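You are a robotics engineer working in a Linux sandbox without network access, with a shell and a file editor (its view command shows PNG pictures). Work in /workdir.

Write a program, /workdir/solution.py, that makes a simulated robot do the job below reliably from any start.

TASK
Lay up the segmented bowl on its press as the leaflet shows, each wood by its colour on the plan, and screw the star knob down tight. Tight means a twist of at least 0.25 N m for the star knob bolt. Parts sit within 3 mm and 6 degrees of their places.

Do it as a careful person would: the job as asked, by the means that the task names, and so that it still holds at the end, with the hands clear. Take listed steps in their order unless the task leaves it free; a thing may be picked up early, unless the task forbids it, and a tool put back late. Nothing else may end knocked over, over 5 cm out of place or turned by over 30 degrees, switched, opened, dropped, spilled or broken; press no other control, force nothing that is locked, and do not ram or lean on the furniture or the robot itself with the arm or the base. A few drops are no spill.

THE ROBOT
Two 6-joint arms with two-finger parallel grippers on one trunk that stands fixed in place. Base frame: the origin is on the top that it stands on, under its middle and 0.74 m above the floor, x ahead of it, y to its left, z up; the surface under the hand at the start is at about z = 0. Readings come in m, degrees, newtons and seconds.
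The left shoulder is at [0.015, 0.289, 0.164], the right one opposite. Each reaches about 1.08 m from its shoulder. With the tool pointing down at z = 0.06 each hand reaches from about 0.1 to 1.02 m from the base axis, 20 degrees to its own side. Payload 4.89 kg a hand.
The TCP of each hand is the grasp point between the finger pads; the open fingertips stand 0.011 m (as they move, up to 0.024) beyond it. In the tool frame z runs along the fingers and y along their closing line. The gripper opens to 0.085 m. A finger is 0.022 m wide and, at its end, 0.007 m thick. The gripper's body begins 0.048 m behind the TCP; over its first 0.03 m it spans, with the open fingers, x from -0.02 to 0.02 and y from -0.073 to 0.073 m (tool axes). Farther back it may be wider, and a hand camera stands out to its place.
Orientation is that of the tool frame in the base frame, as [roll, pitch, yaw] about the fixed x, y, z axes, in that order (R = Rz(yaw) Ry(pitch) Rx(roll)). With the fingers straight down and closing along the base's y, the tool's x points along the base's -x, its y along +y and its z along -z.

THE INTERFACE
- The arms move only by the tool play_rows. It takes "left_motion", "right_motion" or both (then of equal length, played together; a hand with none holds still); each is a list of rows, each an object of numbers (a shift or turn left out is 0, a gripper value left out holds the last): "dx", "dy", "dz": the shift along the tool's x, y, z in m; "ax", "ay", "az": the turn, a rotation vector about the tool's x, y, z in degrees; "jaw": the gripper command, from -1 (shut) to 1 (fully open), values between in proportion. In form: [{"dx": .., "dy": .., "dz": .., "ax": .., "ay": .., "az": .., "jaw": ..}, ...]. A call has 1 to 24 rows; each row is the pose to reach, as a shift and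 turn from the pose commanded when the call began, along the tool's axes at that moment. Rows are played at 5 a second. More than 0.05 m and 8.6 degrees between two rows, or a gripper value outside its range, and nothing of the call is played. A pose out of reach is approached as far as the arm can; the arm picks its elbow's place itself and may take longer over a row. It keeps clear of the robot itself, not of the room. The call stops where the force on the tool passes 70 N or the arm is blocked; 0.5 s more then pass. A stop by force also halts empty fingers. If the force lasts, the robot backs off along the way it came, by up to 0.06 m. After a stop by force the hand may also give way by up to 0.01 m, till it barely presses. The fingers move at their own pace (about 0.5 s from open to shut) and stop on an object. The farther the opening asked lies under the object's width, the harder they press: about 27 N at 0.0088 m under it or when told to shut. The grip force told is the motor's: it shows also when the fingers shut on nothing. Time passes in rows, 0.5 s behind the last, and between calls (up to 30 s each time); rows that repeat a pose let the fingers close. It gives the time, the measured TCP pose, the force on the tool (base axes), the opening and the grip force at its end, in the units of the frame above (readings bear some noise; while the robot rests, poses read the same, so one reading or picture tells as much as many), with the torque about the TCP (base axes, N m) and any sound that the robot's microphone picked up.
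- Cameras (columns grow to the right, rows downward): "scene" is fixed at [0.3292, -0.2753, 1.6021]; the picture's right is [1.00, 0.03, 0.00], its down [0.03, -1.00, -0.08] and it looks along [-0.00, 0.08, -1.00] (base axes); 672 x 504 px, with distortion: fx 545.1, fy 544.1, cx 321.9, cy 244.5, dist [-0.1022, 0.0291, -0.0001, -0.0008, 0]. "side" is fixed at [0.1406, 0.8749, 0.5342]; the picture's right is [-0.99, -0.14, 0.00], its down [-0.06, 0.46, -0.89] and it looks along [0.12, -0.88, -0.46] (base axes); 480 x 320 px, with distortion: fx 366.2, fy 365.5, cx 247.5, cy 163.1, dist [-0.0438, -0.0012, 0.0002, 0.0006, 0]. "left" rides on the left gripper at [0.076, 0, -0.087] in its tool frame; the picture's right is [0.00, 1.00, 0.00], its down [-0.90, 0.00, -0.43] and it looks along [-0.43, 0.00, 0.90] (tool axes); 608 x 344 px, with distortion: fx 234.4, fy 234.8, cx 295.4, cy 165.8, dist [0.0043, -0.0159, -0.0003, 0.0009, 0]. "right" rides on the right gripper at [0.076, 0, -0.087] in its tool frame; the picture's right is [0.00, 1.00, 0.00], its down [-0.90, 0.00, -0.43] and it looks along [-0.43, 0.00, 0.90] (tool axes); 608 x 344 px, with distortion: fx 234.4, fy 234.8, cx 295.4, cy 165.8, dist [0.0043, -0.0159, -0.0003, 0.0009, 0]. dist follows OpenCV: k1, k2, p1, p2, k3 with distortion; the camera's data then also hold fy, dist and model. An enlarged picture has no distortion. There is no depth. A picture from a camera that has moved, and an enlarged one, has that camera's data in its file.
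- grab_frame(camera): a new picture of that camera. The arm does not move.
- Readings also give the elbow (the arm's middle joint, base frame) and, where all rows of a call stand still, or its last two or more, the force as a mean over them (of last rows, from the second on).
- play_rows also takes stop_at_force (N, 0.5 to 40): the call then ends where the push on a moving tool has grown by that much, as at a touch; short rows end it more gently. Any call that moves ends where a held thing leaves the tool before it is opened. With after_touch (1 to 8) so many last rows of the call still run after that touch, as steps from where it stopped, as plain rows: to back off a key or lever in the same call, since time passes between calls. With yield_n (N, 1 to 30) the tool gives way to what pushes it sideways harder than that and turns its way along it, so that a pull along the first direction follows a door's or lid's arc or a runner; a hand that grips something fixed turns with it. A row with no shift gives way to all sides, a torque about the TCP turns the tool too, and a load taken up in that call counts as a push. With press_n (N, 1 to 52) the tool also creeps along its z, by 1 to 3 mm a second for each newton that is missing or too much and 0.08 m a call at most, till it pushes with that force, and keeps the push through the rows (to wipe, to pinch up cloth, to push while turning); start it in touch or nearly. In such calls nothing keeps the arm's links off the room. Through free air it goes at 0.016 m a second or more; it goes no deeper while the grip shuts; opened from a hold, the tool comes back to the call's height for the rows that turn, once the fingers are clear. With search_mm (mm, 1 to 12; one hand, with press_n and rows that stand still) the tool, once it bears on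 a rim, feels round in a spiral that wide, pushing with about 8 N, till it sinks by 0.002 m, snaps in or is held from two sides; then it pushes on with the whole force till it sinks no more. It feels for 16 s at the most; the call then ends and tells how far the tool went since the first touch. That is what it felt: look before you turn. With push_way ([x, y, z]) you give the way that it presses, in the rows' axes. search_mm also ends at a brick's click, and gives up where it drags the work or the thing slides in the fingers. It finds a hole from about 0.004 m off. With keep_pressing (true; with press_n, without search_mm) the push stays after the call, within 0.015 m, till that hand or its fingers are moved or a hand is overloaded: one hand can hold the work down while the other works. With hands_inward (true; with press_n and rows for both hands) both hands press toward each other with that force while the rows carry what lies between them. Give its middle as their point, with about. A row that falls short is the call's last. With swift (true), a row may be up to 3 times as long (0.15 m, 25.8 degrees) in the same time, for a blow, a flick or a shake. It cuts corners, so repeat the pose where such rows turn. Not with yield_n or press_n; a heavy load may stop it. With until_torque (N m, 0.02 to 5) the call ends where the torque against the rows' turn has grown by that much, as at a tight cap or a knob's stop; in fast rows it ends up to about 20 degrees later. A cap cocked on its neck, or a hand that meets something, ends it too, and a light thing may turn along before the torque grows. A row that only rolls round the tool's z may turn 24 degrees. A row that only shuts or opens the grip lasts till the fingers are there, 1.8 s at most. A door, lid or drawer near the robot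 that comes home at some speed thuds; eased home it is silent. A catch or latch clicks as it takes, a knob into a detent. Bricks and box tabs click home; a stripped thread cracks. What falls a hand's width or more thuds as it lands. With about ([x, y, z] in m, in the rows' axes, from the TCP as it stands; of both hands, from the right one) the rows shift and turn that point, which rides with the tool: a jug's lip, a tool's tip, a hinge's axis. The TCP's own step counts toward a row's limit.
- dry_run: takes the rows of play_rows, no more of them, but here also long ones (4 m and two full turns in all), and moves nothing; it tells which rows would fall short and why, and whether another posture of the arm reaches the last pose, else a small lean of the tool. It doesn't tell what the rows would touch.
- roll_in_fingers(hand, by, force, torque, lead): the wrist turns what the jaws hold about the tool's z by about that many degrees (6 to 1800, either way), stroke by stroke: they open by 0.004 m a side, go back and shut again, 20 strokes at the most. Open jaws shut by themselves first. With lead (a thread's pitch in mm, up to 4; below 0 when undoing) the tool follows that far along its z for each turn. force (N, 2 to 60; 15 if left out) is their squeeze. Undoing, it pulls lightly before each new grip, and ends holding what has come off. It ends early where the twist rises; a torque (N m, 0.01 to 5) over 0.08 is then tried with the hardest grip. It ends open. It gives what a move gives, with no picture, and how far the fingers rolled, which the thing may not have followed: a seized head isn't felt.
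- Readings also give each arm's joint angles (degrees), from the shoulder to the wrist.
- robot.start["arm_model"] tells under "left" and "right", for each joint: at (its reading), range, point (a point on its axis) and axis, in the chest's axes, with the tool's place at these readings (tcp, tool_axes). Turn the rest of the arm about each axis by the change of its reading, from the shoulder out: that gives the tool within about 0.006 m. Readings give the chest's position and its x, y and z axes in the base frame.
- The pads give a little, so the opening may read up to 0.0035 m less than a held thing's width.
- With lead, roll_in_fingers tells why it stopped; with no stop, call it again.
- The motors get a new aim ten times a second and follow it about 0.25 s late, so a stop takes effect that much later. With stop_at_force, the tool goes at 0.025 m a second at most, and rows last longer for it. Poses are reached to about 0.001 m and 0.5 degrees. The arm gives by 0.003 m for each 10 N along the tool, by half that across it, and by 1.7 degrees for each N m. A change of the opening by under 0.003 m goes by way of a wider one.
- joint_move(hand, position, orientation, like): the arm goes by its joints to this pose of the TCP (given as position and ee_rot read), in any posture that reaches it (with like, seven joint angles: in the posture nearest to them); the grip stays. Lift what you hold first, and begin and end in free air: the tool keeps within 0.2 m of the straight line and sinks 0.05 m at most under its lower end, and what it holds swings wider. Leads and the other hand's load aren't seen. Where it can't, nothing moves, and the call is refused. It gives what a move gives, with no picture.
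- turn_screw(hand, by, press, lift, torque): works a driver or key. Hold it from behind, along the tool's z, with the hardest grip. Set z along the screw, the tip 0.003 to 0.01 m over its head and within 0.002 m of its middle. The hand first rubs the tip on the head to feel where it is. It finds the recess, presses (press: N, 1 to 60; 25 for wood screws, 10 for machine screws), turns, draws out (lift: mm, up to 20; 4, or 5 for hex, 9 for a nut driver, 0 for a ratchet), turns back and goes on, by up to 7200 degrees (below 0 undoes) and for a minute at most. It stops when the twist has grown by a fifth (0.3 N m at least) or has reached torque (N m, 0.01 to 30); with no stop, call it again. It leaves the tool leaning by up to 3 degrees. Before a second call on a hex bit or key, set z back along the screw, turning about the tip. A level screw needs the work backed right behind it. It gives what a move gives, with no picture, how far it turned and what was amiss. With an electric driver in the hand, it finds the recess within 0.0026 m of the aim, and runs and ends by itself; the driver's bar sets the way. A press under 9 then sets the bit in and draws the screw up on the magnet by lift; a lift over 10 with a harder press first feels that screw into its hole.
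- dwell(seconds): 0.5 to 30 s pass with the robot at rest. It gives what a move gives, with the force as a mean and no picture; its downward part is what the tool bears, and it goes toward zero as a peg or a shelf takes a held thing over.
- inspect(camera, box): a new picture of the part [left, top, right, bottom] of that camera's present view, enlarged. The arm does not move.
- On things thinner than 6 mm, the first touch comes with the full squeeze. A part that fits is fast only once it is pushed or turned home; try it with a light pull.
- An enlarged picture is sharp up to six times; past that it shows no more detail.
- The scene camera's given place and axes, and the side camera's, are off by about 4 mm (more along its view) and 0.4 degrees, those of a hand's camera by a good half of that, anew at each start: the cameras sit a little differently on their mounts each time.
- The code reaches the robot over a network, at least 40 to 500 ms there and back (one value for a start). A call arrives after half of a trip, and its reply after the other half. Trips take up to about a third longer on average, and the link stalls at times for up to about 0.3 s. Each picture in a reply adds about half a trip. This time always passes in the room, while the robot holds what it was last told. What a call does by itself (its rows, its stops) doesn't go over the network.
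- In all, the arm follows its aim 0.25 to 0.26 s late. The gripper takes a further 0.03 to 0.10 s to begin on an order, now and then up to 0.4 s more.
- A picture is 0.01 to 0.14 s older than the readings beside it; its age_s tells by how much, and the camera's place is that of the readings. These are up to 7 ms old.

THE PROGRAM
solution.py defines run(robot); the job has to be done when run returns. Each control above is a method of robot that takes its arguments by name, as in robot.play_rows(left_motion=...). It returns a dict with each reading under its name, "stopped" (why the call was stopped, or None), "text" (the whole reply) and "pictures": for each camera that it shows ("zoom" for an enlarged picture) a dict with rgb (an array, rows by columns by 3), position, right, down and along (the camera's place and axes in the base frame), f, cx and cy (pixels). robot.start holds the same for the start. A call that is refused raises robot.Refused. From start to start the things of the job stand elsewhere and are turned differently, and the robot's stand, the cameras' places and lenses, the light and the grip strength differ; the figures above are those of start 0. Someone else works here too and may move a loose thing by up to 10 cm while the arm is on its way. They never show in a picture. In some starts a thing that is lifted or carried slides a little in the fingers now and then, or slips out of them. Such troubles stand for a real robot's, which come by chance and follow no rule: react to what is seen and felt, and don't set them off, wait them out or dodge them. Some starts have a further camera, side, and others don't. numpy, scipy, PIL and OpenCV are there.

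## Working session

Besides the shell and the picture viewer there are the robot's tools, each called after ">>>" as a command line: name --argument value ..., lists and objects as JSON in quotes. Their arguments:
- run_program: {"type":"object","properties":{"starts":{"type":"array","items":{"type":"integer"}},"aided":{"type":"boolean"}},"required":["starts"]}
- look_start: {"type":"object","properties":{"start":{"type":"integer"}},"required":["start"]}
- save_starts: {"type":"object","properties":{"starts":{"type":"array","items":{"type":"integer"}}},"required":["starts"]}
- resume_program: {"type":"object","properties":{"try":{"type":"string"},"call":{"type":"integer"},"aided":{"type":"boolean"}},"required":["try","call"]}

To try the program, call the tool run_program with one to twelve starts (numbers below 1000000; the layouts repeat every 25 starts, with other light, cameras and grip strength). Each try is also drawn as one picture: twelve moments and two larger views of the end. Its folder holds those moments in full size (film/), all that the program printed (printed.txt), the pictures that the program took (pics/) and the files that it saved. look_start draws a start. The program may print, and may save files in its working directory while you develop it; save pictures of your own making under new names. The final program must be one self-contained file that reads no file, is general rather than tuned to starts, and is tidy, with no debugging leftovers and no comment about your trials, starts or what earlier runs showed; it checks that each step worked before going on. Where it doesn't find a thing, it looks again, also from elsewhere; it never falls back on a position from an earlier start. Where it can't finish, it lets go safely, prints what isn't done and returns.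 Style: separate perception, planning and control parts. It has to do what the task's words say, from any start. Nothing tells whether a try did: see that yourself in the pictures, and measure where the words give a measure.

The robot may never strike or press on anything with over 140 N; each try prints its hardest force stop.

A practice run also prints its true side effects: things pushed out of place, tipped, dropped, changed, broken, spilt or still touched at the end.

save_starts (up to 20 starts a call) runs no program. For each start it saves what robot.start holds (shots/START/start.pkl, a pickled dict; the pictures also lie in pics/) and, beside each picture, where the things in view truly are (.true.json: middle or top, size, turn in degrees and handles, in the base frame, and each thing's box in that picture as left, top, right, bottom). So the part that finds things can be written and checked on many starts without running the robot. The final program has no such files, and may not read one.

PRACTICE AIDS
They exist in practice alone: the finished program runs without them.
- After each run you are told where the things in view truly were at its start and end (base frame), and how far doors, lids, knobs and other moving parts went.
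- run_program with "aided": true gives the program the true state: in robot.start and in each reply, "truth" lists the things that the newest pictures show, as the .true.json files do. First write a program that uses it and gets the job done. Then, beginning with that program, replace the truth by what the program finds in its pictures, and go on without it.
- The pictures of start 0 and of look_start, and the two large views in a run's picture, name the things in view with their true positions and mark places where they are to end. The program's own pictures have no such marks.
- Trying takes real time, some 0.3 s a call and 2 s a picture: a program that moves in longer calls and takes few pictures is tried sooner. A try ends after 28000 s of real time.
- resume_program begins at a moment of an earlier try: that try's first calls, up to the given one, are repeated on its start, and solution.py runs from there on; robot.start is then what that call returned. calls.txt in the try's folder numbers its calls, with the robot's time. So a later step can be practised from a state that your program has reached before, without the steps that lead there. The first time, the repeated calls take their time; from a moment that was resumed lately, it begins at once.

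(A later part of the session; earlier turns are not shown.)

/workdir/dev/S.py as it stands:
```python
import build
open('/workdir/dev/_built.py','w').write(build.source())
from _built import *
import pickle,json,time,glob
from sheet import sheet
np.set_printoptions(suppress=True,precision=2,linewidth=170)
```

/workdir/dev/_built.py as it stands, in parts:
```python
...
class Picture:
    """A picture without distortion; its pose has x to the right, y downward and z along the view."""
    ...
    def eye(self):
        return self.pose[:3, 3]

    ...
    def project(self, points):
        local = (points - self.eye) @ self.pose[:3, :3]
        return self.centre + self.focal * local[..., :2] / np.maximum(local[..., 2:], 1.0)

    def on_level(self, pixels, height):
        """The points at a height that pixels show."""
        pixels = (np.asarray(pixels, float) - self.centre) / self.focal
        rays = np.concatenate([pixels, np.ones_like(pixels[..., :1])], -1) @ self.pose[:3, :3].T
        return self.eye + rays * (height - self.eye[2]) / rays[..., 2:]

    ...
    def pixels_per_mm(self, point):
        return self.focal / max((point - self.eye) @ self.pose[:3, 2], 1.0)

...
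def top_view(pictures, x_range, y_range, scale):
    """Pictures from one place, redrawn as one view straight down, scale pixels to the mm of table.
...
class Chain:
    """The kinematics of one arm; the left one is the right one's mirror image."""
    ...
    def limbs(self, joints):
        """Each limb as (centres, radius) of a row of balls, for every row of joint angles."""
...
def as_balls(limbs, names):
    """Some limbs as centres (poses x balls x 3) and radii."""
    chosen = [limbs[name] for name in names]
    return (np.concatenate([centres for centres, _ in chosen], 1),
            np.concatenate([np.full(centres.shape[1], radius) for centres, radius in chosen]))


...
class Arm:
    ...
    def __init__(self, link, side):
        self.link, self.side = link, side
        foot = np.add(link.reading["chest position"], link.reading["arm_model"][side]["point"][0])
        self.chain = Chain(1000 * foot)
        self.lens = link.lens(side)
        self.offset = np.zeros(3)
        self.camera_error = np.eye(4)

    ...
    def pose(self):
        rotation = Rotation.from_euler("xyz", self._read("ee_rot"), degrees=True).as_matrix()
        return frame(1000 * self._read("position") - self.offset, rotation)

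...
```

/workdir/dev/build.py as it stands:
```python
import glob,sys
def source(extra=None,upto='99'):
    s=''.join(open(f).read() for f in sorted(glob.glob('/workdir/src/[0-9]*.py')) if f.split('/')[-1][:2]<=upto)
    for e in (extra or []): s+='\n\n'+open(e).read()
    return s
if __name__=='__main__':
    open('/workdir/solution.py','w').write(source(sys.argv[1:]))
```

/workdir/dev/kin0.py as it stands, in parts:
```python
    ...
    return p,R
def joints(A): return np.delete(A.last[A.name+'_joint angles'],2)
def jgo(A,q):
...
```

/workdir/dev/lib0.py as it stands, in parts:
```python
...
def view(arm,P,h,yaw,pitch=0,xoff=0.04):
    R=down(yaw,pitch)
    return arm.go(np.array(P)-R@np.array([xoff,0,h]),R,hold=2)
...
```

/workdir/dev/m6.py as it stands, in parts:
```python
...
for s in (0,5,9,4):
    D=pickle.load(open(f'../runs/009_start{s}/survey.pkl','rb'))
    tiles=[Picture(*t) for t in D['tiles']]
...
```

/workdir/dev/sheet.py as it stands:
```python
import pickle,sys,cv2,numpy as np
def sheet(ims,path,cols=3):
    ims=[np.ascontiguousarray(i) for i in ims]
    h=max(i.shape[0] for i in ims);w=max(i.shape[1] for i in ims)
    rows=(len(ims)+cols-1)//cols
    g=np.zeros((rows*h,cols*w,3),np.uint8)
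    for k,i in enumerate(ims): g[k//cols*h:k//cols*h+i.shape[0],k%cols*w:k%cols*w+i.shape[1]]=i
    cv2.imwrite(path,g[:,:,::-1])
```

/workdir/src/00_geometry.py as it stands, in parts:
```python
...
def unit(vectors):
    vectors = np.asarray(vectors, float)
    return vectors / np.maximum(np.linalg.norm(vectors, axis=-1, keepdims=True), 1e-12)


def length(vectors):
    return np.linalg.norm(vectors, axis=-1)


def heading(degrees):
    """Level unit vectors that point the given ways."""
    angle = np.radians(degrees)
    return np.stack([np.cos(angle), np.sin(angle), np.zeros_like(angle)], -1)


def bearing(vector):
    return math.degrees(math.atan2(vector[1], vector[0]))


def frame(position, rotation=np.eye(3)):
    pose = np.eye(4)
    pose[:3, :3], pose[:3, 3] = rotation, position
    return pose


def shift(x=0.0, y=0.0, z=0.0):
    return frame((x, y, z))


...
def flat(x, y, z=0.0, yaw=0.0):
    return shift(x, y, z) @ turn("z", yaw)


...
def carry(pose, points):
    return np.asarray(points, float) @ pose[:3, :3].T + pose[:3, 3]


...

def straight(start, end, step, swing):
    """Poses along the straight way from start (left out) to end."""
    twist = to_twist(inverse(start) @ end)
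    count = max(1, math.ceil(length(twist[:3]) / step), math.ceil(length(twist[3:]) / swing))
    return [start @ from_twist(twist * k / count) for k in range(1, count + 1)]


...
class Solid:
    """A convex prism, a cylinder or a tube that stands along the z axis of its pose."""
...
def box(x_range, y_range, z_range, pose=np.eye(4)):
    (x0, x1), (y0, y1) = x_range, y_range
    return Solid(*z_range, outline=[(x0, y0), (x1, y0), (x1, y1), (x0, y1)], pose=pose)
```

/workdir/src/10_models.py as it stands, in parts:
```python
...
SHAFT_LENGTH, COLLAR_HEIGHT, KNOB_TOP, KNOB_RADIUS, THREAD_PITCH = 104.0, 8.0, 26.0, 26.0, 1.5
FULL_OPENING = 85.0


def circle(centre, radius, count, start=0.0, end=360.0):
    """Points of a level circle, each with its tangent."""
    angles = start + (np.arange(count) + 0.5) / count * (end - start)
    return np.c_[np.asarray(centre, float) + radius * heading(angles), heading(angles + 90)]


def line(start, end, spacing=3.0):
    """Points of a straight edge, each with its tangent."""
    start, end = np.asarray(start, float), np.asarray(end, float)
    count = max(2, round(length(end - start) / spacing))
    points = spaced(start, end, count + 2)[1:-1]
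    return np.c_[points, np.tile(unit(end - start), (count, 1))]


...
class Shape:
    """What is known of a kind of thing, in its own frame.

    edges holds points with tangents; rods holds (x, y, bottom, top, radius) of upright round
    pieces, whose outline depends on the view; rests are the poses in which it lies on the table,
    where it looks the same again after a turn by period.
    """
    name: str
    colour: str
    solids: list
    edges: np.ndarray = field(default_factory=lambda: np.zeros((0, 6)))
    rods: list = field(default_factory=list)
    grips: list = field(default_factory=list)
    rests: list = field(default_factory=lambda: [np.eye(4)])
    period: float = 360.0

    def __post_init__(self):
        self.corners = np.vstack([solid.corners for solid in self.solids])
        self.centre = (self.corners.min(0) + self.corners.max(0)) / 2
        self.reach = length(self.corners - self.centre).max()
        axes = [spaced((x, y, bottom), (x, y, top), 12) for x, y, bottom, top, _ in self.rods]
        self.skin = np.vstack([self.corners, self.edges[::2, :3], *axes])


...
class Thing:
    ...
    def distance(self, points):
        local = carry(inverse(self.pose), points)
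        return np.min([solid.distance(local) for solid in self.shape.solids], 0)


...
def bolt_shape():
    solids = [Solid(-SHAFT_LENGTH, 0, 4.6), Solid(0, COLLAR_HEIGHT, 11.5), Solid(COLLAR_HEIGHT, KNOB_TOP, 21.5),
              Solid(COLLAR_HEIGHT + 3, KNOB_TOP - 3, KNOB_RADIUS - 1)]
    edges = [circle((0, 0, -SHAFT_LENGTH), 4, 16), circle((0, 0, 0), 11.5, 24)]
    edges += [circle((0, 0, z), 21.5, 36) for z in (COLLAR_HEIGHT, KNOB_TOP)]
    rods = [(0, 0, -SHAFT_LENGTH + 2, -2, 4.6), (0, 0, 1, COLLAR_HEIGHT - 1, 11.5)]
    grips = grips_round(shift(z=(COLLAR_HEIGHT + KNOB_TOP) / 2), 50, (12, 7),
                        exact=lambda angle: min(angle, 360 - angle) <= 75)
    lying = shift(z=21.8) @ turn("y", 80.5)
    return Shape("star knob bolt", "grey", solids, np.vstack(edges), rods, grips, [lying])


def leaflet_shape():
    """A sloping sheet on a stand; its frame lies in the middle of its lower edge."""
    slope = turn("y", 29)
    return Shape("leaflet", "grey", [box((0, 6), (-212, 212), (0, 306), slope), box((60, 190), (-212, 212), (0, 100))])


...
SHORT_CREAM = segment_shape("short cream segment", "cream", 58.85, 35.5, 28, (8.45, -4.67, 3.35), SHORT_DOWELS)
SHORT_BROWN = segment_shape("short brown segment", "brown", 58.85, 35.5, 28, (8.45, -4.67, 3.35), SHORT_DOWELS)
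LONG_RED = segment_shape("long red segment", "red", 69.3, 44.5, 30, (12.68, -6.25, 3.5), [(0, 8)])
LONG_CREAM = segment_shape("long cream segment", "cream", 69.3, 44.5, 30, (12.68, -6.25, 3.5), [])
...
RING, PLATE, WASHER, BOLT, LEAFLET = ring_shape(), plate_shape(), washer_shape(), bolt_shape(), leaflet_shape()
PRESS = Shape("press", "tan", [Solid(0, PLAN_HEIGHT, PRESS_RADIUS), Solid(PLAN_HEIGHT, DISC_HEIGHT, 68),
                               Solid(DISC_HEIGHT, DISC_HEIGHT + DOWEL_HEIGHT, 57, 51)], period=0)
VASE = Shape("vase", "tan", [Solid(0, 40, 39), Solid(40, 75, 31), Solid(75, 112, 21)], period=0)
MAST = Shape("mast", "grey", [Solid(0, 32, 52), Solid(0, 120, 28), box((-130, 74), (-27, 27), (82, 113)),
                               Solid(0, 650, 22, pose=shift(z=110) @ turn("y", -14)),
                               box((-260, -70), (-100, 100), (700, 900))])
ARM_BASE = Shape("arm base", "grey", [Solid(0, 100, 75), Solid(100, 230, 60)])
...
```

View /workdir/dev/a.png

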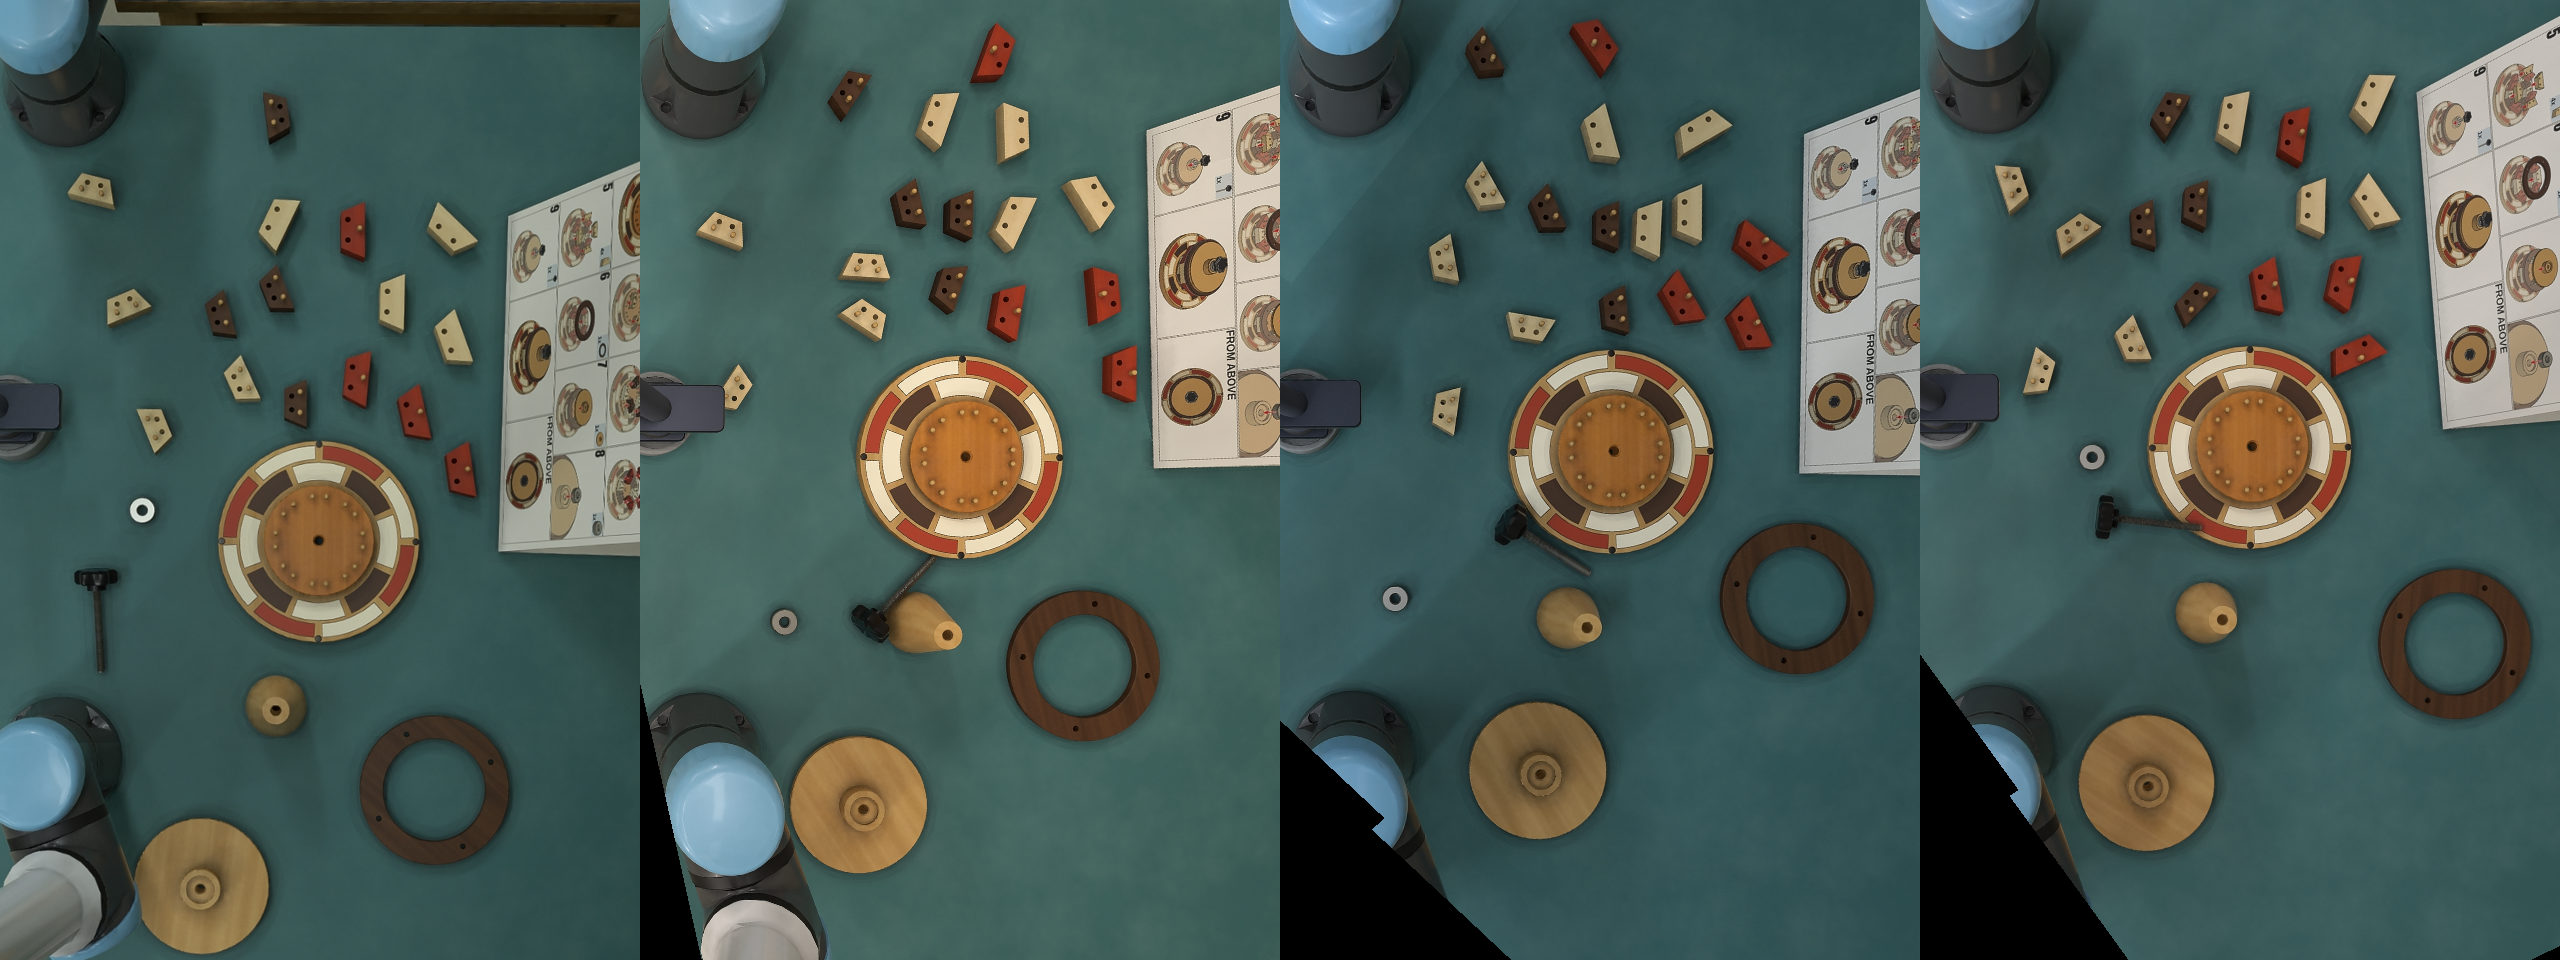

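```bash
cd /workdir/dev; cat > m7.py <<'EOF'
from S import *
A=np.full((500,600,3),(150,190,220),np.uint8);B=A.copy()
for x in np.arange(0,1.51,.25):
    for I in(A,B): cv2.line(I,(int(x*380),0),(int(x*380),499),(0,0,0));cv2.putText(I,f'{x}',(int(x*380),495),0,.4,(0,0,0))
for y in np.arange(-.75,.5,.25): cv2.line(A,(0,int(150-y*400)),(599,int(150-y*400)),(0,0,0));cv2.putText(A,f'{y}',(0,int(150-y*400)),0,.4,(0,0,0))
for y in np.arange(-2,1.5,.5): cv2.line(B,(0,int(170-y*150)),(599,int(170-y*150)),(0,0,0));cv2.putText(B,f'{y}',(0,int(170-y*150)),0,.4,(0,0,0))
for s in (0,2,3,4,5,7,9,10,11,12,15,19):
    D=pickle.load(open(f'../runs/009_start{s}/survey.pkl','rb'))
    v=top_view([Picture(*t) for t in D['tiles']],(120,720),(-650,480),1.0)
    L=np.log(v.smooth+4);F=np.dstack([L[...,0]-L[...,1],L[...,2]-L[...,1],L[...,1]])
    F-=np.median(F.reshape(-1,3),0)
    k5=np.ones((5,5),np.uint8)
    g=np.max(cv2.dilate(F,k5)-cv2.erode(F,k5),-1)<0.22
    k=np.flatnonzero((g&(F[...,0]>0.08)).ravel());k=np.random.choice(k,12000)
    for c,f in zip(v.rgb.reshape(-1,3)[k],F.reshape(-1,3)[k]):
        c=tuple(map(int,c));cv2.circle(A,(int(f[0]*380),int(150-f[1]*400)),1,c,-1);cv2.circle(B,(int(f[0]*380),int(170-f[2]*150)),1,c,-1)
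sheet([A,B],'a.png',2)
EOF
python m7.py 2>&1 | tail -3
```

```text
(no output)
```

View /workdir/dev/a.png

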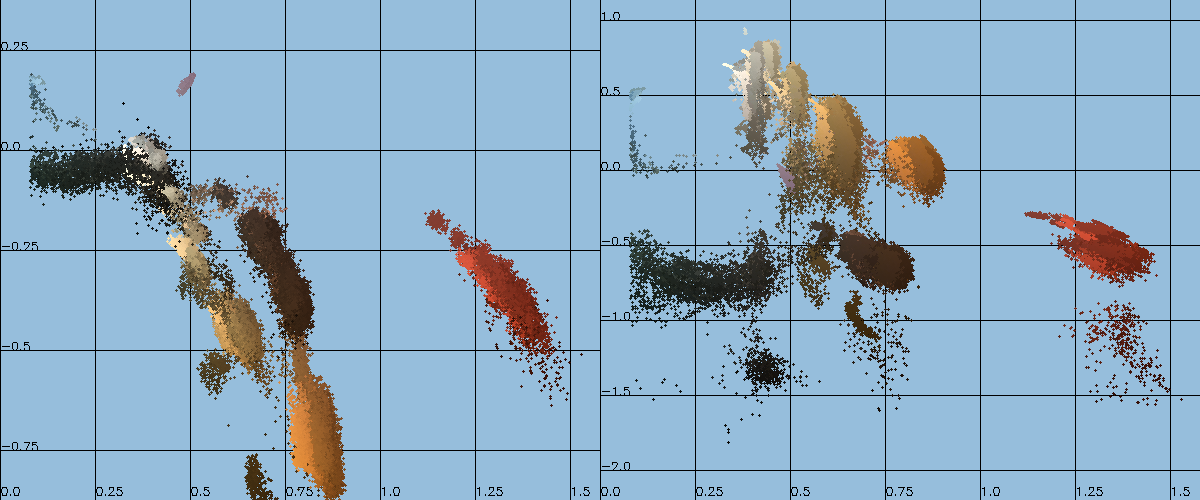

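```bash
cd /workdir; cat > src/22_finder.py <<'EOF'


# ln(red / green), ln(blue / green) and ln(green), each less the table's
COLOURS = {
    "table": [(0.0, 0.0, 0.0), (0.0, -0.03, -0.7)],
    "grey": [(0.38, -0.02, 0.5), (0.34, -0.05, -0.9)],
    "cream": [(0.5, -0.26, 0.3)],
    "tan": [(0.62, -0.45, 0.0), (0.84, -0.7, 0.0)],
    "brown": [(0.74, -0.29, -0.7)],
    "red": [(1.3, -0.35, -0.6)],
}


def colour_masks(picture, sample):
    """For each colour of the job, the pixels that have it; most pixels of sample show bare table."""
    logs = np.log(picture.smooth + 4)
    tints = np.dstack([logs[..., 0] - logs[..., 1], logs[..., 2] - logs[..., 1], logs[..., 1]])
    tints -= np.median(tints[sample], 0)
    weights = np.array([1, 1, 0.15], np.float32)
    nearest = np.argmin([np.min([np.sum(((tints - np.float32(tint)) * weights) ** 2, -1) for tint in tones], 0)
                         for tones in COLOURS.values()], 0)
    return {name: (nearest == index) & picture.rgb.any(-1) for index, name in enumerate(COLOURS)}


def grown(mask, pixels):
    size = 2 * round(pixels) + 1
    return cv2.dilate(mask.astype(np.uint8), cv2.getStructuringElement(cv2.MORPH_ELLIPSE, (size, size))) > 0


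def silhouette(picture, thing, corner=(0, 0), size=None):
    """The pixels that a thing covers, in the whole picture or in a window of it."""
    def filled(points):
        local = (carry(thing.pose, points) - picture.eye) @ picture.pose[:3, 2]
        pixels = picture.project(carry(thing.pose, points[local > 20])) - corner
        mask = np.zeros(tuple(picture.size if size is None else size)[::-1], np.uint8)
        if len(pixels) > 2:
            cv2.fillConvexPoly(mask, cv2.convexHull(np.round(16 * pixels).astype(np.int32)), 1, shift=4)
        return mask > 0

    covered = False
    for solid in thing.shape.solids:
        part = filled(solid.corners)
        if solid.bore:
            ends = [carry(solid.pose, circle((0, 0, z), solid.bore, 36)[:, :3]) for z in (solid.bottom, solid.top)]
            part &= ~(filled(ends[0]) & filled(ends[1]))
        covered = covered | part
    return covered


def robot_silhouette(picture, balls):
    mask = np.zeros(picture.rgb.shape[:2], np.uint8)
    for *centre, radius in balls:
        if (centre - picture.eye) @ picture.pose[:3, 2] > 1.3 * radius:
            rim = np.array(centre) + radius * heading(np.arange(0, 360, 30)) @ facing(picture.eye - centre).T
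            cv2.fillConvexPoly(mask, cv2.convexHull(np.round(picture.project(rim)).astype(np.int32)), 1)
    return mask > 0


class Finder:
    """Finds things on the table by their colour and silhouette, in a top view of 1 pixel to the mm."""

    def __init__(self, view, balls, known, doubt):
        """balls are the robot; known things are left out, with a border of doubt mm."""
        self.view, self.balls = view, balls
        places = view.on_level(np.dstack(np.meshgrid(*map(np.arange, view.size))), 0.0)
        self.table = np.all((places[..., :2] > TABLE[0]) & (places[..., :2] < TABLE[1]), -1)
        robot = robot_silhouette(view, balls)
        self.colours = colour_masks(view, self.table & ~robot & view.rgb.any(-1))
        self.open = self.table & view.rgb.any(-1) & ~(grown(robot, doubt + 6) & ~self._wood())
        for thing in known:
            self.account_for(thing, doubt)

    def _wood(self):
        return self.colours["cream"] | self.colours["tan"] | self.colours["brown"] | self.colours["red"]

    def account_for(self, thing, doubt=3.0):
        """Takes a thing's pixels out of the search; round them, only those that may be its own."""
        covered = silhouette(self.view, thing)
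        own = ~self._wood() if thing.shape.colour == "grey" else True
        self.open &= ~(covered & own) & ~(grown(covered, doubt) & own & ~self.colours["table"])

    def _evidence(self, shape):
        """1 where a pixel speaks for the shape, -1 where it speaks against it."""
        evidence = np.where(self.colours["table"], -1.0, 1.0 if shape is PRESS else 0.0)
        return np.where(self.colours[shape.colour], 1.0, evidence).astype(np.float32) * self.open

    def _template(self, shape, rest, place, yaw):
        """A thing with its heart over a place, its picture, and where the picture's corner lies."""
        heart = carry(rest, shape.heart)
        thing = Thing(shape, flat(*place[:2], 0, yaw) @ shift(-heart[0], -heart[1]) @ rest)
        pixels = self.view.project(carry(thing.pose, shape.corners))
        corner = np.floor(pixels.min(0) - 6).astype(int)
        return thing, silhouette(self.view, thing, corner, np.ceil(pixels.max(0) + 7).astype(int) - corner), corner

    def _promise(self, shape):
        """For each pixel, how much its surroundings look like the shape's heart."""
        span = round(shape.reach + 20)
        place = self.view.on_level(self.view.size / 2, 0.0)
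        kernel = 0.0
        for yaw in np.arange(0, max(shape.period, 1), 30):
            thing = self._template(shape, shape.rests[0], place, yaw)[0]
            corner = np.round(self.view.project(carry(thing.pose, shape.heart))) - span
            kernel += silhouette(self.view, thing, corner, (2 * span + 1,) * 2)
        kernel = kernel.astype(np.float32) ** 3
        return cv2.filter2D(self._evidence(shape), -1, kernel / kernel.sum(), borderType=cv2.BORDER_CONSTANT)

    def _slide(self, shape, evidence, rest, place, yaw, reach):
        """The best fit of one silhouette within reach of a place: score, place and thing."""
        thing, mask, corner = self._template(shape, rest, place, yaw)
        border = grown(mask, 4) & ~grown(mask, 1)
        offset = np.float32([[1, 0, reach - corner[0]], [0, 1, reach - corner[1]]])
        window = cv2.warpAffine(evidence, offset, (mask.shape[1] + 2 * reach, mask.shape[0] + 2 * reach))
        inside, spill = (cv2.matchTemplate(values, np.float32(part / part.sum()), cv2.TM_CCORR)
                         for values, part in ((window, mask), (np.maximum(window, 0), border)))
        _, score, _, best = cv2.minMaxLoc(inside - 0.6 * spill)
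        step = np.array([best[0] - reach, reach - best[1], 0]) / self.view.pixels_per_mm(thing.centre)
        return score, place + step, Thing(shape, frame(step) @ thing.pose)

    def _match(self, shape, pixel):
        """The pose near a pixel in which the shape fits best, and its score."""
        evidence, reach, fits = self._evidence(shape), round(8 + shape.reach / 4), []
        for rest in shape.rests:
            place = self.view.on_level(pixel, carry(rest, shape.heart)[2])
            yaws = np.arange(0, 360, 10) if shape.period == 360 or rest is not shape.rests[0] else [0]
            for yaw in yaws if shape is not LEAFLET else np.arange(-40, 41, 10):
                fits.append((*self._slide(shape, evidence, rest, place, yaw, reach), rest, yaw))
        _, place, _, rest, yaw = max(fits, key=lambda fit: fit[0])
        score, _, thing = max((self._slide(shape, evidence, rest, place, yaw + more, 8) for more in range(-6, 7, 2)),
                              key=lambda fit: fit[0])
        return score, thing

    def find(self, shapes, most=1, least_score=0.4):
        """Up to so many things of shapes that share a colour, the clearest first."""
        promise, found = self._promise(shapes[0]), []
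        for _ in range(most + 5):
            _, peak, _, pixel = cv2.minMaxLoc(promise)
            if peak < 0.05:
                break
            cv2.circle(promise, pixel, round(0.5 * shapes[0].reach), -1.0, -1)
            score, thing = max((self._match(shape, pixel) for shape in shapes), key=lambda fit: fit[0])
            if score > least_score:
                found.append((score, thing))
                promise[silhouette(self.view, thing)] = -1
        kept = []
        for score, thing in sorted(found, key=lambda fit: -fit[0]):
            if len(kept) < most and all(other.distance(thing.centre) > 0 for other in kept):
                thing.score = score
                kept.append(thing)
                self.account_for(thing)
        return kept
EOF
python - <<'EOF'
p='/workdir/src/00_geometry.py';s=open(p).read()
s=s.replace('''def straight(''','''def facing(direction):
    """A rotation whose z axis points along a direction."""
    z_axis = unit(direction)
    x_axis = unit(np.cross((0, 1, 0) if abs(z_axis[1]) < 0.9 else (1, 0, 0), z_axis))
    return np.c_[x_axis, np.cross(z_axis, x_axis), z_axis]


def straight(''')
open(p,'w').write(s)
p='/workdir/src/10_models.py';s=open(p).read()
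s=s.replace('''        self.reach = length''','''        self.heart = self.centre if self.heart is None else np.asarray(self.heart, float)
        self.reach = length''').replace('''    period: float = 360.0
''','''    period: float = 360.0
    heart: tuple = None
''').replace("where it looks the same again after a turn by period.","where it looks the same again after a turn by period; its heart is the middle of its bulk.")
s=s.replace("rods, grips, [lying])","rods, grips, [lying], heart=(0, 0, 15))")
s=s.replace('''FULL_OPENING = 85.0
''','''FULL_OPENING = 85.0
TABLE = np.array([(-80.0, -720.0), (770.0, 510.0)])
''')
s=s.replace('''[box((0, 6), (-212, 212), (0, 306), slope), box((60, 190), (-212, 212), (0, 100))])''','''[box((0, 6), (-212, 212), (0, 306), slope), box((60, 190), (-212, 212), (0, 100))],
                 heart=(60, 0, 105))''')
s=s.replace('''[Solid(0, 40, 39), Solid(40, 75, 31), Solid(75, 112, 21)]''','''[Solid(0, 40, 38), Solid(40, 70, 32), Solid(70, 90, 24), Solid(90, 111, 18)]''')
open(p,'w').write(s)
EOF
cd dev; cat > f1.py <<'EOF'
from S import *
import sys
def load(s):
    D=pickle.load(open(f'../runs/009_start{s}/survey.pkl','rb'));r=D['reading']
    v=top_view([Picture(*t) for t in D['tiles']],(-100,850),(-750,600),1.0)
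    balls=[];known=[Thing(MAST,np.eye(4))]
    for side in('left','right'):
        c=Chain(1000*np.add(r['chest position'],r['arm_model'][side]['point'][0]));q=np.delete(r[side+'_joint angles'],2)
        L=c.limbs(q);ce,ra=as_balls(L,L);balls.append(np.c_[ce[0],ra]);known.append(Thing(ARM_BASE,shift(*c.shoulder[:2])))
    return v,np.vstack(balls),known
if __name__=='__main__':
  ims=[]
  for s in map(int,sys.argv[1:]):
    v,balls,known=load(s);t=time.time()
    F=Finder(v,balls,known,14);out=[]
    for shapes,n in (((LEAFLET,),1),((PRESS,),1),((PLATE,),1),((RING,),1),((VASE,),1),((SHORT_BROWN,),4),((LONG_RED,),4),((SHORT_CREAM,LONG_CREAM),8),((BOLT,),1),((WASHER,),1)):
        out+=F.find(shapes,n,0.1)
    print(s,round(time.time()-t,1),len(out),' '.join(f"{''.join(w[0] for w in o.shape.name.split())}{o.score:.2f}" for o in out))
    T=[t for t in json.load(open(f'../shots/{s}/pics/000_scene.true.json'))['things'] if 'segment' in t['name']]
    E=[]
    for t in T:
        c=[o for o in out if o.shape.name==t['name']]
        o=min(c,key=lambda o:length(o.pose[:2,3]-np.array(t['centre'][:2])*1000))
        E.append([*(o.pose[:2,3]-np.array(t['centre'][:2])*1000),(bearing(o.pose[:3,0])-t['yaw']+180)%360-180])
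    E=np.array(E);print('    ',len(E),np.median(E,0),np.abs(E-np.median(E,0)).max(0))
    im=v.rgb.copy()
    for o in out+known:
        cs,_=cv2.findContours(silhouette(v,o).astype(np.uint8),cv2.RETR_LIST,cv2.CHAIN_APPROX_NONE);cv2.drawContours(im,cs,-1,(255,0,255),1)
    ims.append(cv2.resize(im[100:1300,60:900],None,fx=.7,fy=.7,interpolation=cv2.INTER_AREA))
  sheet(ims[:3],'a.png',3)
EOF
python f1.py 5 9 4 0 2 3 7 10 11 12 15 19
```

```text
5 8.6 23 l0.22 p0.98 pp0.98 rr0.92 v0.71 sbs0.80 sbs0.79 sbs0.78 sbs0.78 lrs0.87 lrs0.87 lrs0.86 lrs0.85 lcs0.93 lcs0.93 lcs0.92 lcs0.91 scs0.90 scs0.89 scs0.86 scs0.83 skb0.24 w0.79
     16 [-4.16 -0.43 -0.5 ] [161.27  91.44  91.5 ]
9 10.1 23 l0.23 p0.97 pp0.99 rr0.92 v0.70 sbs0.79 sbs0.79 sbs0.78 sbs0.77 lrs0.87 lrs0.87 lrs0.86 lrs0.85 lcs0.93 lcs0.93 lcs0.92 scs0.89 lcs0.89 scs0.88 scs0.88 scs0.87 skb0.53 w0.58
     16 [8.39 6.44 1.  ] [2.42 1.79 3.  ]
4 11.1 23 l0.27 p0.98 pp0.97 rr0.92 v0.68 sbs0.76 sbs0.75 sbs0.72 sbs0.71 lrs0.86 lrs0.85 lrs0.85 lrs0.84 lcs0.94 lcs0.93 lcs0.93 lcs0.92 scs0.88 scs0.87 scs0.80 scs0.80 skb0.52 w0.61
     16 [7.52 9.92 0.  ] [111.85  38.71 142.  ]
0 9.1 23 l0.45 p0.99 pp0.95 rr0.88 v0.62 sbs0.68 sbs0.66 sbs0.64 sbs0.62 lrs0.83 lrs0.82 lrs0.82 lrs0.81 lcs0.94 lcs0.92 lcs0.91 scs0.89 scs0.88 lcs0.87 scs0.87 scs0.84 skb0.46 w0.84
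     16 [-1.32 -8.16 -0.  ] [2.57 2.15 3.  ]
2 11.4 23 l0.21 p0.98 pp0.98 rr0.92 v0.71 sbs0.76 sbs0.75 sbs0.75 sbs0.75 lrs0.87 lrs0.87 lrs0.86 lrs0.83 lcs0.92 lcs0.91 lcs0.90 lcs0.90 scs0.88 scs0.87 scs0.85 scs0.82 skb0.65 w0.77
     15 [ 6.28 -7.16  0.  ] [1.45 1.62 2.  ]
3 10.4 23 l0.36 p1.00 pp0.98 rr0.92 v0.70 sbs0.76 sbs0.76 sbs0.75 sbs0.75 lrs0.87 lrs0.87 lrs0.85 lrs0.85 lcs0.94 lcs0.92 lcs0.91 lcs0.89 scs0.89 scs0.88 scs0.84 scs0.80 skb0.68 w0.81
     16 [4.57 5.87 0.  ] [77.03 85.19 29.  ]
7 9.7 23 l0.36 p0.94 pp0.93 rr0.91 v0.71 sbs0.72 sbs0.71 sbs0.70 sbs0.69 lrs0.87 lrs0.85 lrs0.85 lrs0.85 lcs0.94 lcs0.93 lcs0.93 scs0.90 scs0.90 lcs0.89 scs0.89 scs0.89 skb0.57 w0.84
     16 [ 8.91 -1.12 -0.  ] [1.54 1.27 3.  ]
10 8.7 23 l0.24 p0.98 pp0.97 rr0.91 v0.71 sbs0.76 sbs0.75 sbs0.75 sbs0.72 lrs0.86 lrs0.85 lrs0.85 lrs0.84 lcs0.93 lcs0.93 lcs0.92 lcs0.92 scs0.91 scs0.89 scs0.88 scs0.88 skb0.46 w0.82
     16 [ 0.98 -4.11 -0.  ] [2.29 1.83 4.  ]
11 11.6 23 l0.25 p0.99 pp0.97 rr0.89 v0.69 sbs0.74 sbs0.74 sbs0.72 sbs0.71 lrs0.85 lrs0.85 lrs0.84 lrs0.84 scs0.94 lcs0.93 lcs0.92 lcs0.91 scs0.91 scs0.90 scs0.90 scs0.79 skb0.51 w0.49
     16 [-2.45 -1.67  0.  ] [248.84 139.63  76.  ]
12 8.6 23 l0.23 p0.99 pp0.99 rr0.93 v0.70 sbs0.78 sbs0.77 sbs0.77 sbs0.75 lrs0.87 lrs0.87 lrs0.86 lrs0.85 lcs0.94 lcs0.94 lcs0.94 lcs0.93 scs0.88 scs0.88 scs0.88 scs0.87 skb0.52 w0.60
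     16 [ 8.13 -1.56  0.  ] [1.77 2.4  2.  ]
15 8.8 23 l0.27 p0.98 pp0.98 rr0.93 v0.71 sbs0.78 sbs0.77 sbs0.77 sbs0.77 lrs0.88 lrs0.87 lrs0.87 lrs0.85 lcs0.96 lcs0.95 lcs0.94 lcs0.94 scs0.92 scs0.90 scs0.85 scs0.81 skb0.68 w0.83
     16 [-5.5   3.08  0.  ] [212.45  32.98  92.  ]
19 9.5 23 l0.28 p0.99 pp0.98 rr0.91 v0.69 sbs0.74 sbs0.71 sbs0.71 sbs0.64 lrs0.85 lrs0.84 lrs0.84 lrs0.83 lcs0.94 lcs0.94 lcs0.94 lcs0.91 scs0.90 scs0.90 scs0.89 scs0.80 skb0.62 w0.89
     16 [-7.19 -0.09  0.  ] [ 99.53 125.97 146.  ]
```

View /workdir/dev/a.png

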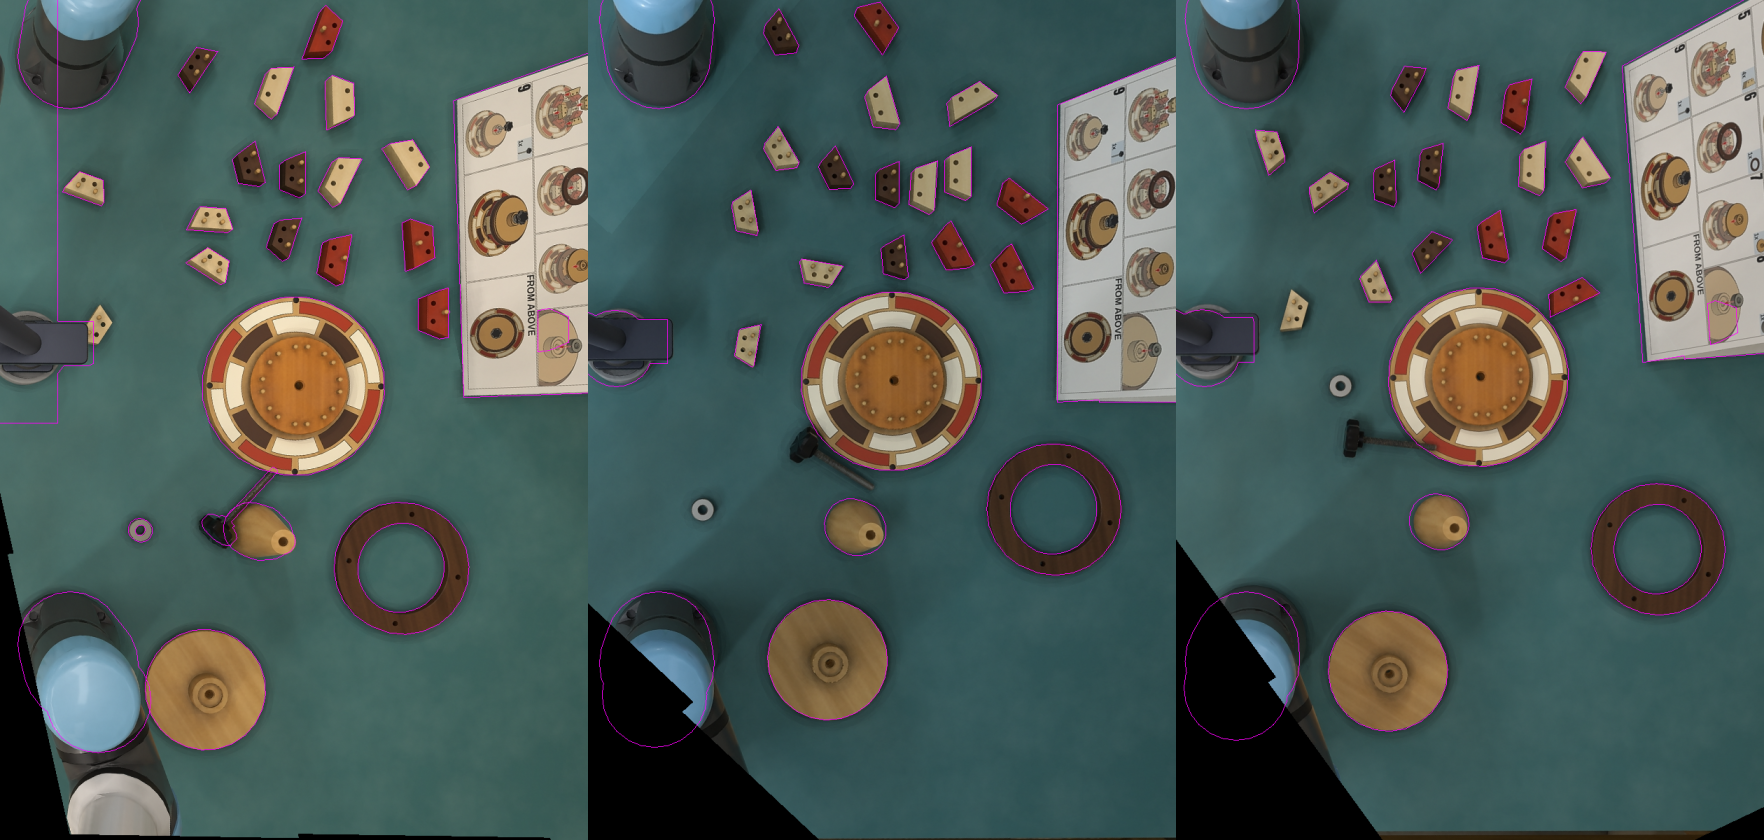

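```bash
cd /workdir; python -c "
import json
for s in (5,4):
  for t in json.load(open(f'shots/{s}/pics/000_scene.true.json'))['things']: print(s,t['name'][:11],t['centre'][:2],t['yaw'],t['size'][0],end='; ')
  print()
"
```

```text
5 short cream [0.1, 0.03] 57.0 0.059; 5 short brown [0.313, 0.259] -76.0 0.059; 5 short cream [0.086, 0.229] 160.0 0.059; 5 short brown [0.376, 0.248] -91.0 0.059; 5 short cream [0.261, 0.184] 177.0 0.059; 5 short brown [0.363, 0.16] -107.0 0.059; 5 short cream [0.262, 0.122] 147.0 0.059; 5 short brown [0.238, 0.399] -123.0 0.059; 5 long red se [0.436, 0.13] -99.0 0.069; 5 long cream  [0.54, 0.268] 123.0 0.069; 5 long red se [0.42, 0.444] 70.0 0.069; 5 long cream  [0.348, 0.368] -109.0 0.069; 5 long red se [0.556, 0.151] 95.0 0.069; 5 long cream  [0.441, 0.242] -115.0 0.069; 5 long red se [0.577, 0.054] -90.0 0.069; 5 long cream  [0.443, 0.35] 92.0 0.069; 
4 short cream [0.122, 0.042] 74.0 0.059; 4 short brown [0.313, 0.25] -93.0 0.059; 4 short cream [0.089, 0.273] 108.0 0.059; 4 short brown [0.248, 0.225] -86.0 0.059; 4 short cream [0.165, 0.216] -145.0 0.059; 4 short brown [0.311, 0.131] -133.0 0.059; 4 short cream [0.234, 0.081] -67.0 0.059; 4 short brown [0.28, 0.363] -121.0 0.059; 4 long red se [0.401, 0.147] -81.0 0.069; 4 long cream  [0.533, 0.249] -55.0 0.069; 4 long red se [0.434, 0.335] -98.0 0.069; 4 long cream  [0.359, 0.355] -100.0 0.069; 4 long red se [0.511, 0.065] -157.0 0.069; 4 long cream  [0.457, 0.246] -92.0 0.069; 4 long red se [0.494, 0.154] -103.0 0.069; 4 long cream  [0.531, 0.379] -114.0 0.069; 
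```

```bash
cd /workdir; python - <<'EOF'
p='/workdir/src/22_finder.py';s=open(p).read()
a=s.index('    def __init__(self, view, balls, known, doubt)');b=s.index('    def _template')
s=s[:a]+'''    def __init__(self, view, balls, fixtures, doubt):
        """balls are the robot. It and the fixtures are left out, with a border of doubt mm."""
        self.view = view
        places = view.on_level(np.dstack(np.meshgrid(*map(np.arange, view.size))), 0.0)[..., :2]
        table = np.all((places > TABLE[0]) & (places < TABLE[1]), -1) & view.rgb.any(-1)
        robot = np.any([robot_silhouette(view, balls), *(silhouette(view, thing) for thing in fixtures)], 0)
        self.colours = colour_masks(view, table & ~robot)
        self.colours["mixed"] = ~self.colours["table"]
        self.open = table & ~(grown(robot, doubt) & (self.colours["grey"] | robot & self.colours["table"]))

    def account_for(self, thing, doubt=3.0):
        """Takes a thing's pixels out of the search."""
        covered = silhouette(self.view, thing)
        self.open &= ~covered & ~(grown(covered, doubt) & ~self.colours["table"])

    def _evidence(self, shape):
        """1 where a pixel speaks for the shape, -1 where it speaks against it."""
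        return np.select([~self.open, self.colours[shape.colour], self.colours["table"]], [0, 1, -1], 0.25).astype(np.float32)

'''+s[b:]
open(p,'w').write(s)
p='/workdir/src/10_models.py';s=open(p).read()
s=s.replace('Shape("leaflet", "grey"','Shape("leaflet", "mixed"').replace('Shape("press", "tan"','Shape("press", "mixed"')
open(p,'w').write(s)
p='/workdir/dev/f1.py';s=open(p).read()
s=s.replace("((LEAFLET,),1),((PRESS,),1)","((PRESS,),1),((LEAFLET,),1)")
s=s.replace("    ims.append(cv2.resize(im[100:1300,60:900],None,fx=.7,fy=.7,interpolation=cv2.INTER_AREA))\n  sheet(ims[:3],'a.png',3)","""    c=v.project(carry([o for o in out if o.shape is BOLT][0].pose,(0,0,-30))).astype(int)
    lab=np.zeros_like(im)
    for k,col in dict(table=(0,90,90),grey=(150,150,150),cream=(255,255,200),tan=(230,160,60),brown=(90,50,20),red=(255,0,0)).items(): lab[F.colours[k]]=col
    ims+=[cv2.getRectSubPix(i,(190,190),tuple(map(float,c))) for i in(im,lab)]
  sheet(ims,'a.png',8)""")
open(p,'w').write(s)
EOF
cd dev; python f1.py 5 9 4 0 2 3 7 10 11 12 15 19 | cut -c1-60,165-
```

```text
5 7.5 23 p0.98 l0.34 pp0.98 rr0.94 v0.72 sbs0.84 sbs0.84 sbs0.75 skb0.25 w0.80
     16 [-4.22 -0.43 -1.  ] [1.64 2.6  2.  ]
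9 7.9 23 p0.97 l0.34 pp0.97 rr0.93 v0.73 sbs0.84 sbs0.84 sbs0.90 skb0.53 w0.58
     16 [8.39 6.38 1.  ] [2.42 2.23 2.  ]
4 6.6 23 p0.98 l0.41 pp0.98 rr0.94 v0.71 sbs0.81 sbs0.80 sbs0.85 skb0.52 w0.61
     16 [7.52 9.81 0.  ] [0.81 1.17 3.  ]
0 7.3 23 p0.99 l0.64 pp0.95 rr0.90 v0.71 sbs0.76 sbs0.74 sbs0.88 skb0.44 w0.84
     16 [-1.32 -8.3   0.  ] [1.58 2.   2.  ]
2 6.1 23 p0.98 l0.32 pp0.96 rr0.93 v0.74 sbs0.81 sbs0.81 sbs0.87 skb0.65 w0.78
     15 [ 6.17 -7.46  0.  ] [1.69 1.32 2.  ]
3 6.3 23 p1.00 l0.49 pp0.98 rr0.94 v0.73 sbs0.82 sbs0.81 sbs0.88 skb0.68 w0.81
     16 [4.4  5.87 0.  ] [1.31 1.78 1.  ]
7 7.6 23 p0.94 l0.50 pp0.90 rr0.92 v0.75 sbs0.78 sbs0.78 sbs0.90 skb0.58 w0.84
     16 [ 9.07 -1.35 -0.  ] [1.7  1.05 2.  ]
10 7.1 23 p0.98 l0.36 pp0.97 rr0.93 v0.74 sbs0.82 sbs0.81 sbs0.91 skb0.47 w0.82
     16 [ 0.98 -4.11 -0.5 ] [2.29 1.83 1.5 ]
11 9.8 23 p0.99 l0.37 pp0.97 rr0.92 v0.73 sbs0.80 sbs0.80 sbs0.23 skb0.51 w0.47
     16 [-2.53 -1.72  0.  ] [248.93 139.58  76.  ]
12 7.0 23 p0.99 l0.34 pp0.97 rr0.94 v0.73 sbs0.83 sbs0.82 sbs0.90 skb0.54 w0.58
     16 [ 8.28 -1.56  0.  ] [1.92 1.42 2.  ]
15 7.4 23 p0.98 l0.41 pp0.97 rr0.95 v0.74 sbs0.83 sbs0.83 sbs0.85 skb0.70 w0.84
     16 [-5.59  2.61  0.  ] [0.97 1.79 2.  ]
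19 6.9 23 p0.99 l0.41 pp0.97 rr0.93 v0.72 sbs0.80 sbs0.78 sbs0.91 skb0.63 w0.89
     16 [-7.27 -0.2   0.  ] [1.43 1.67 2.  ]
```

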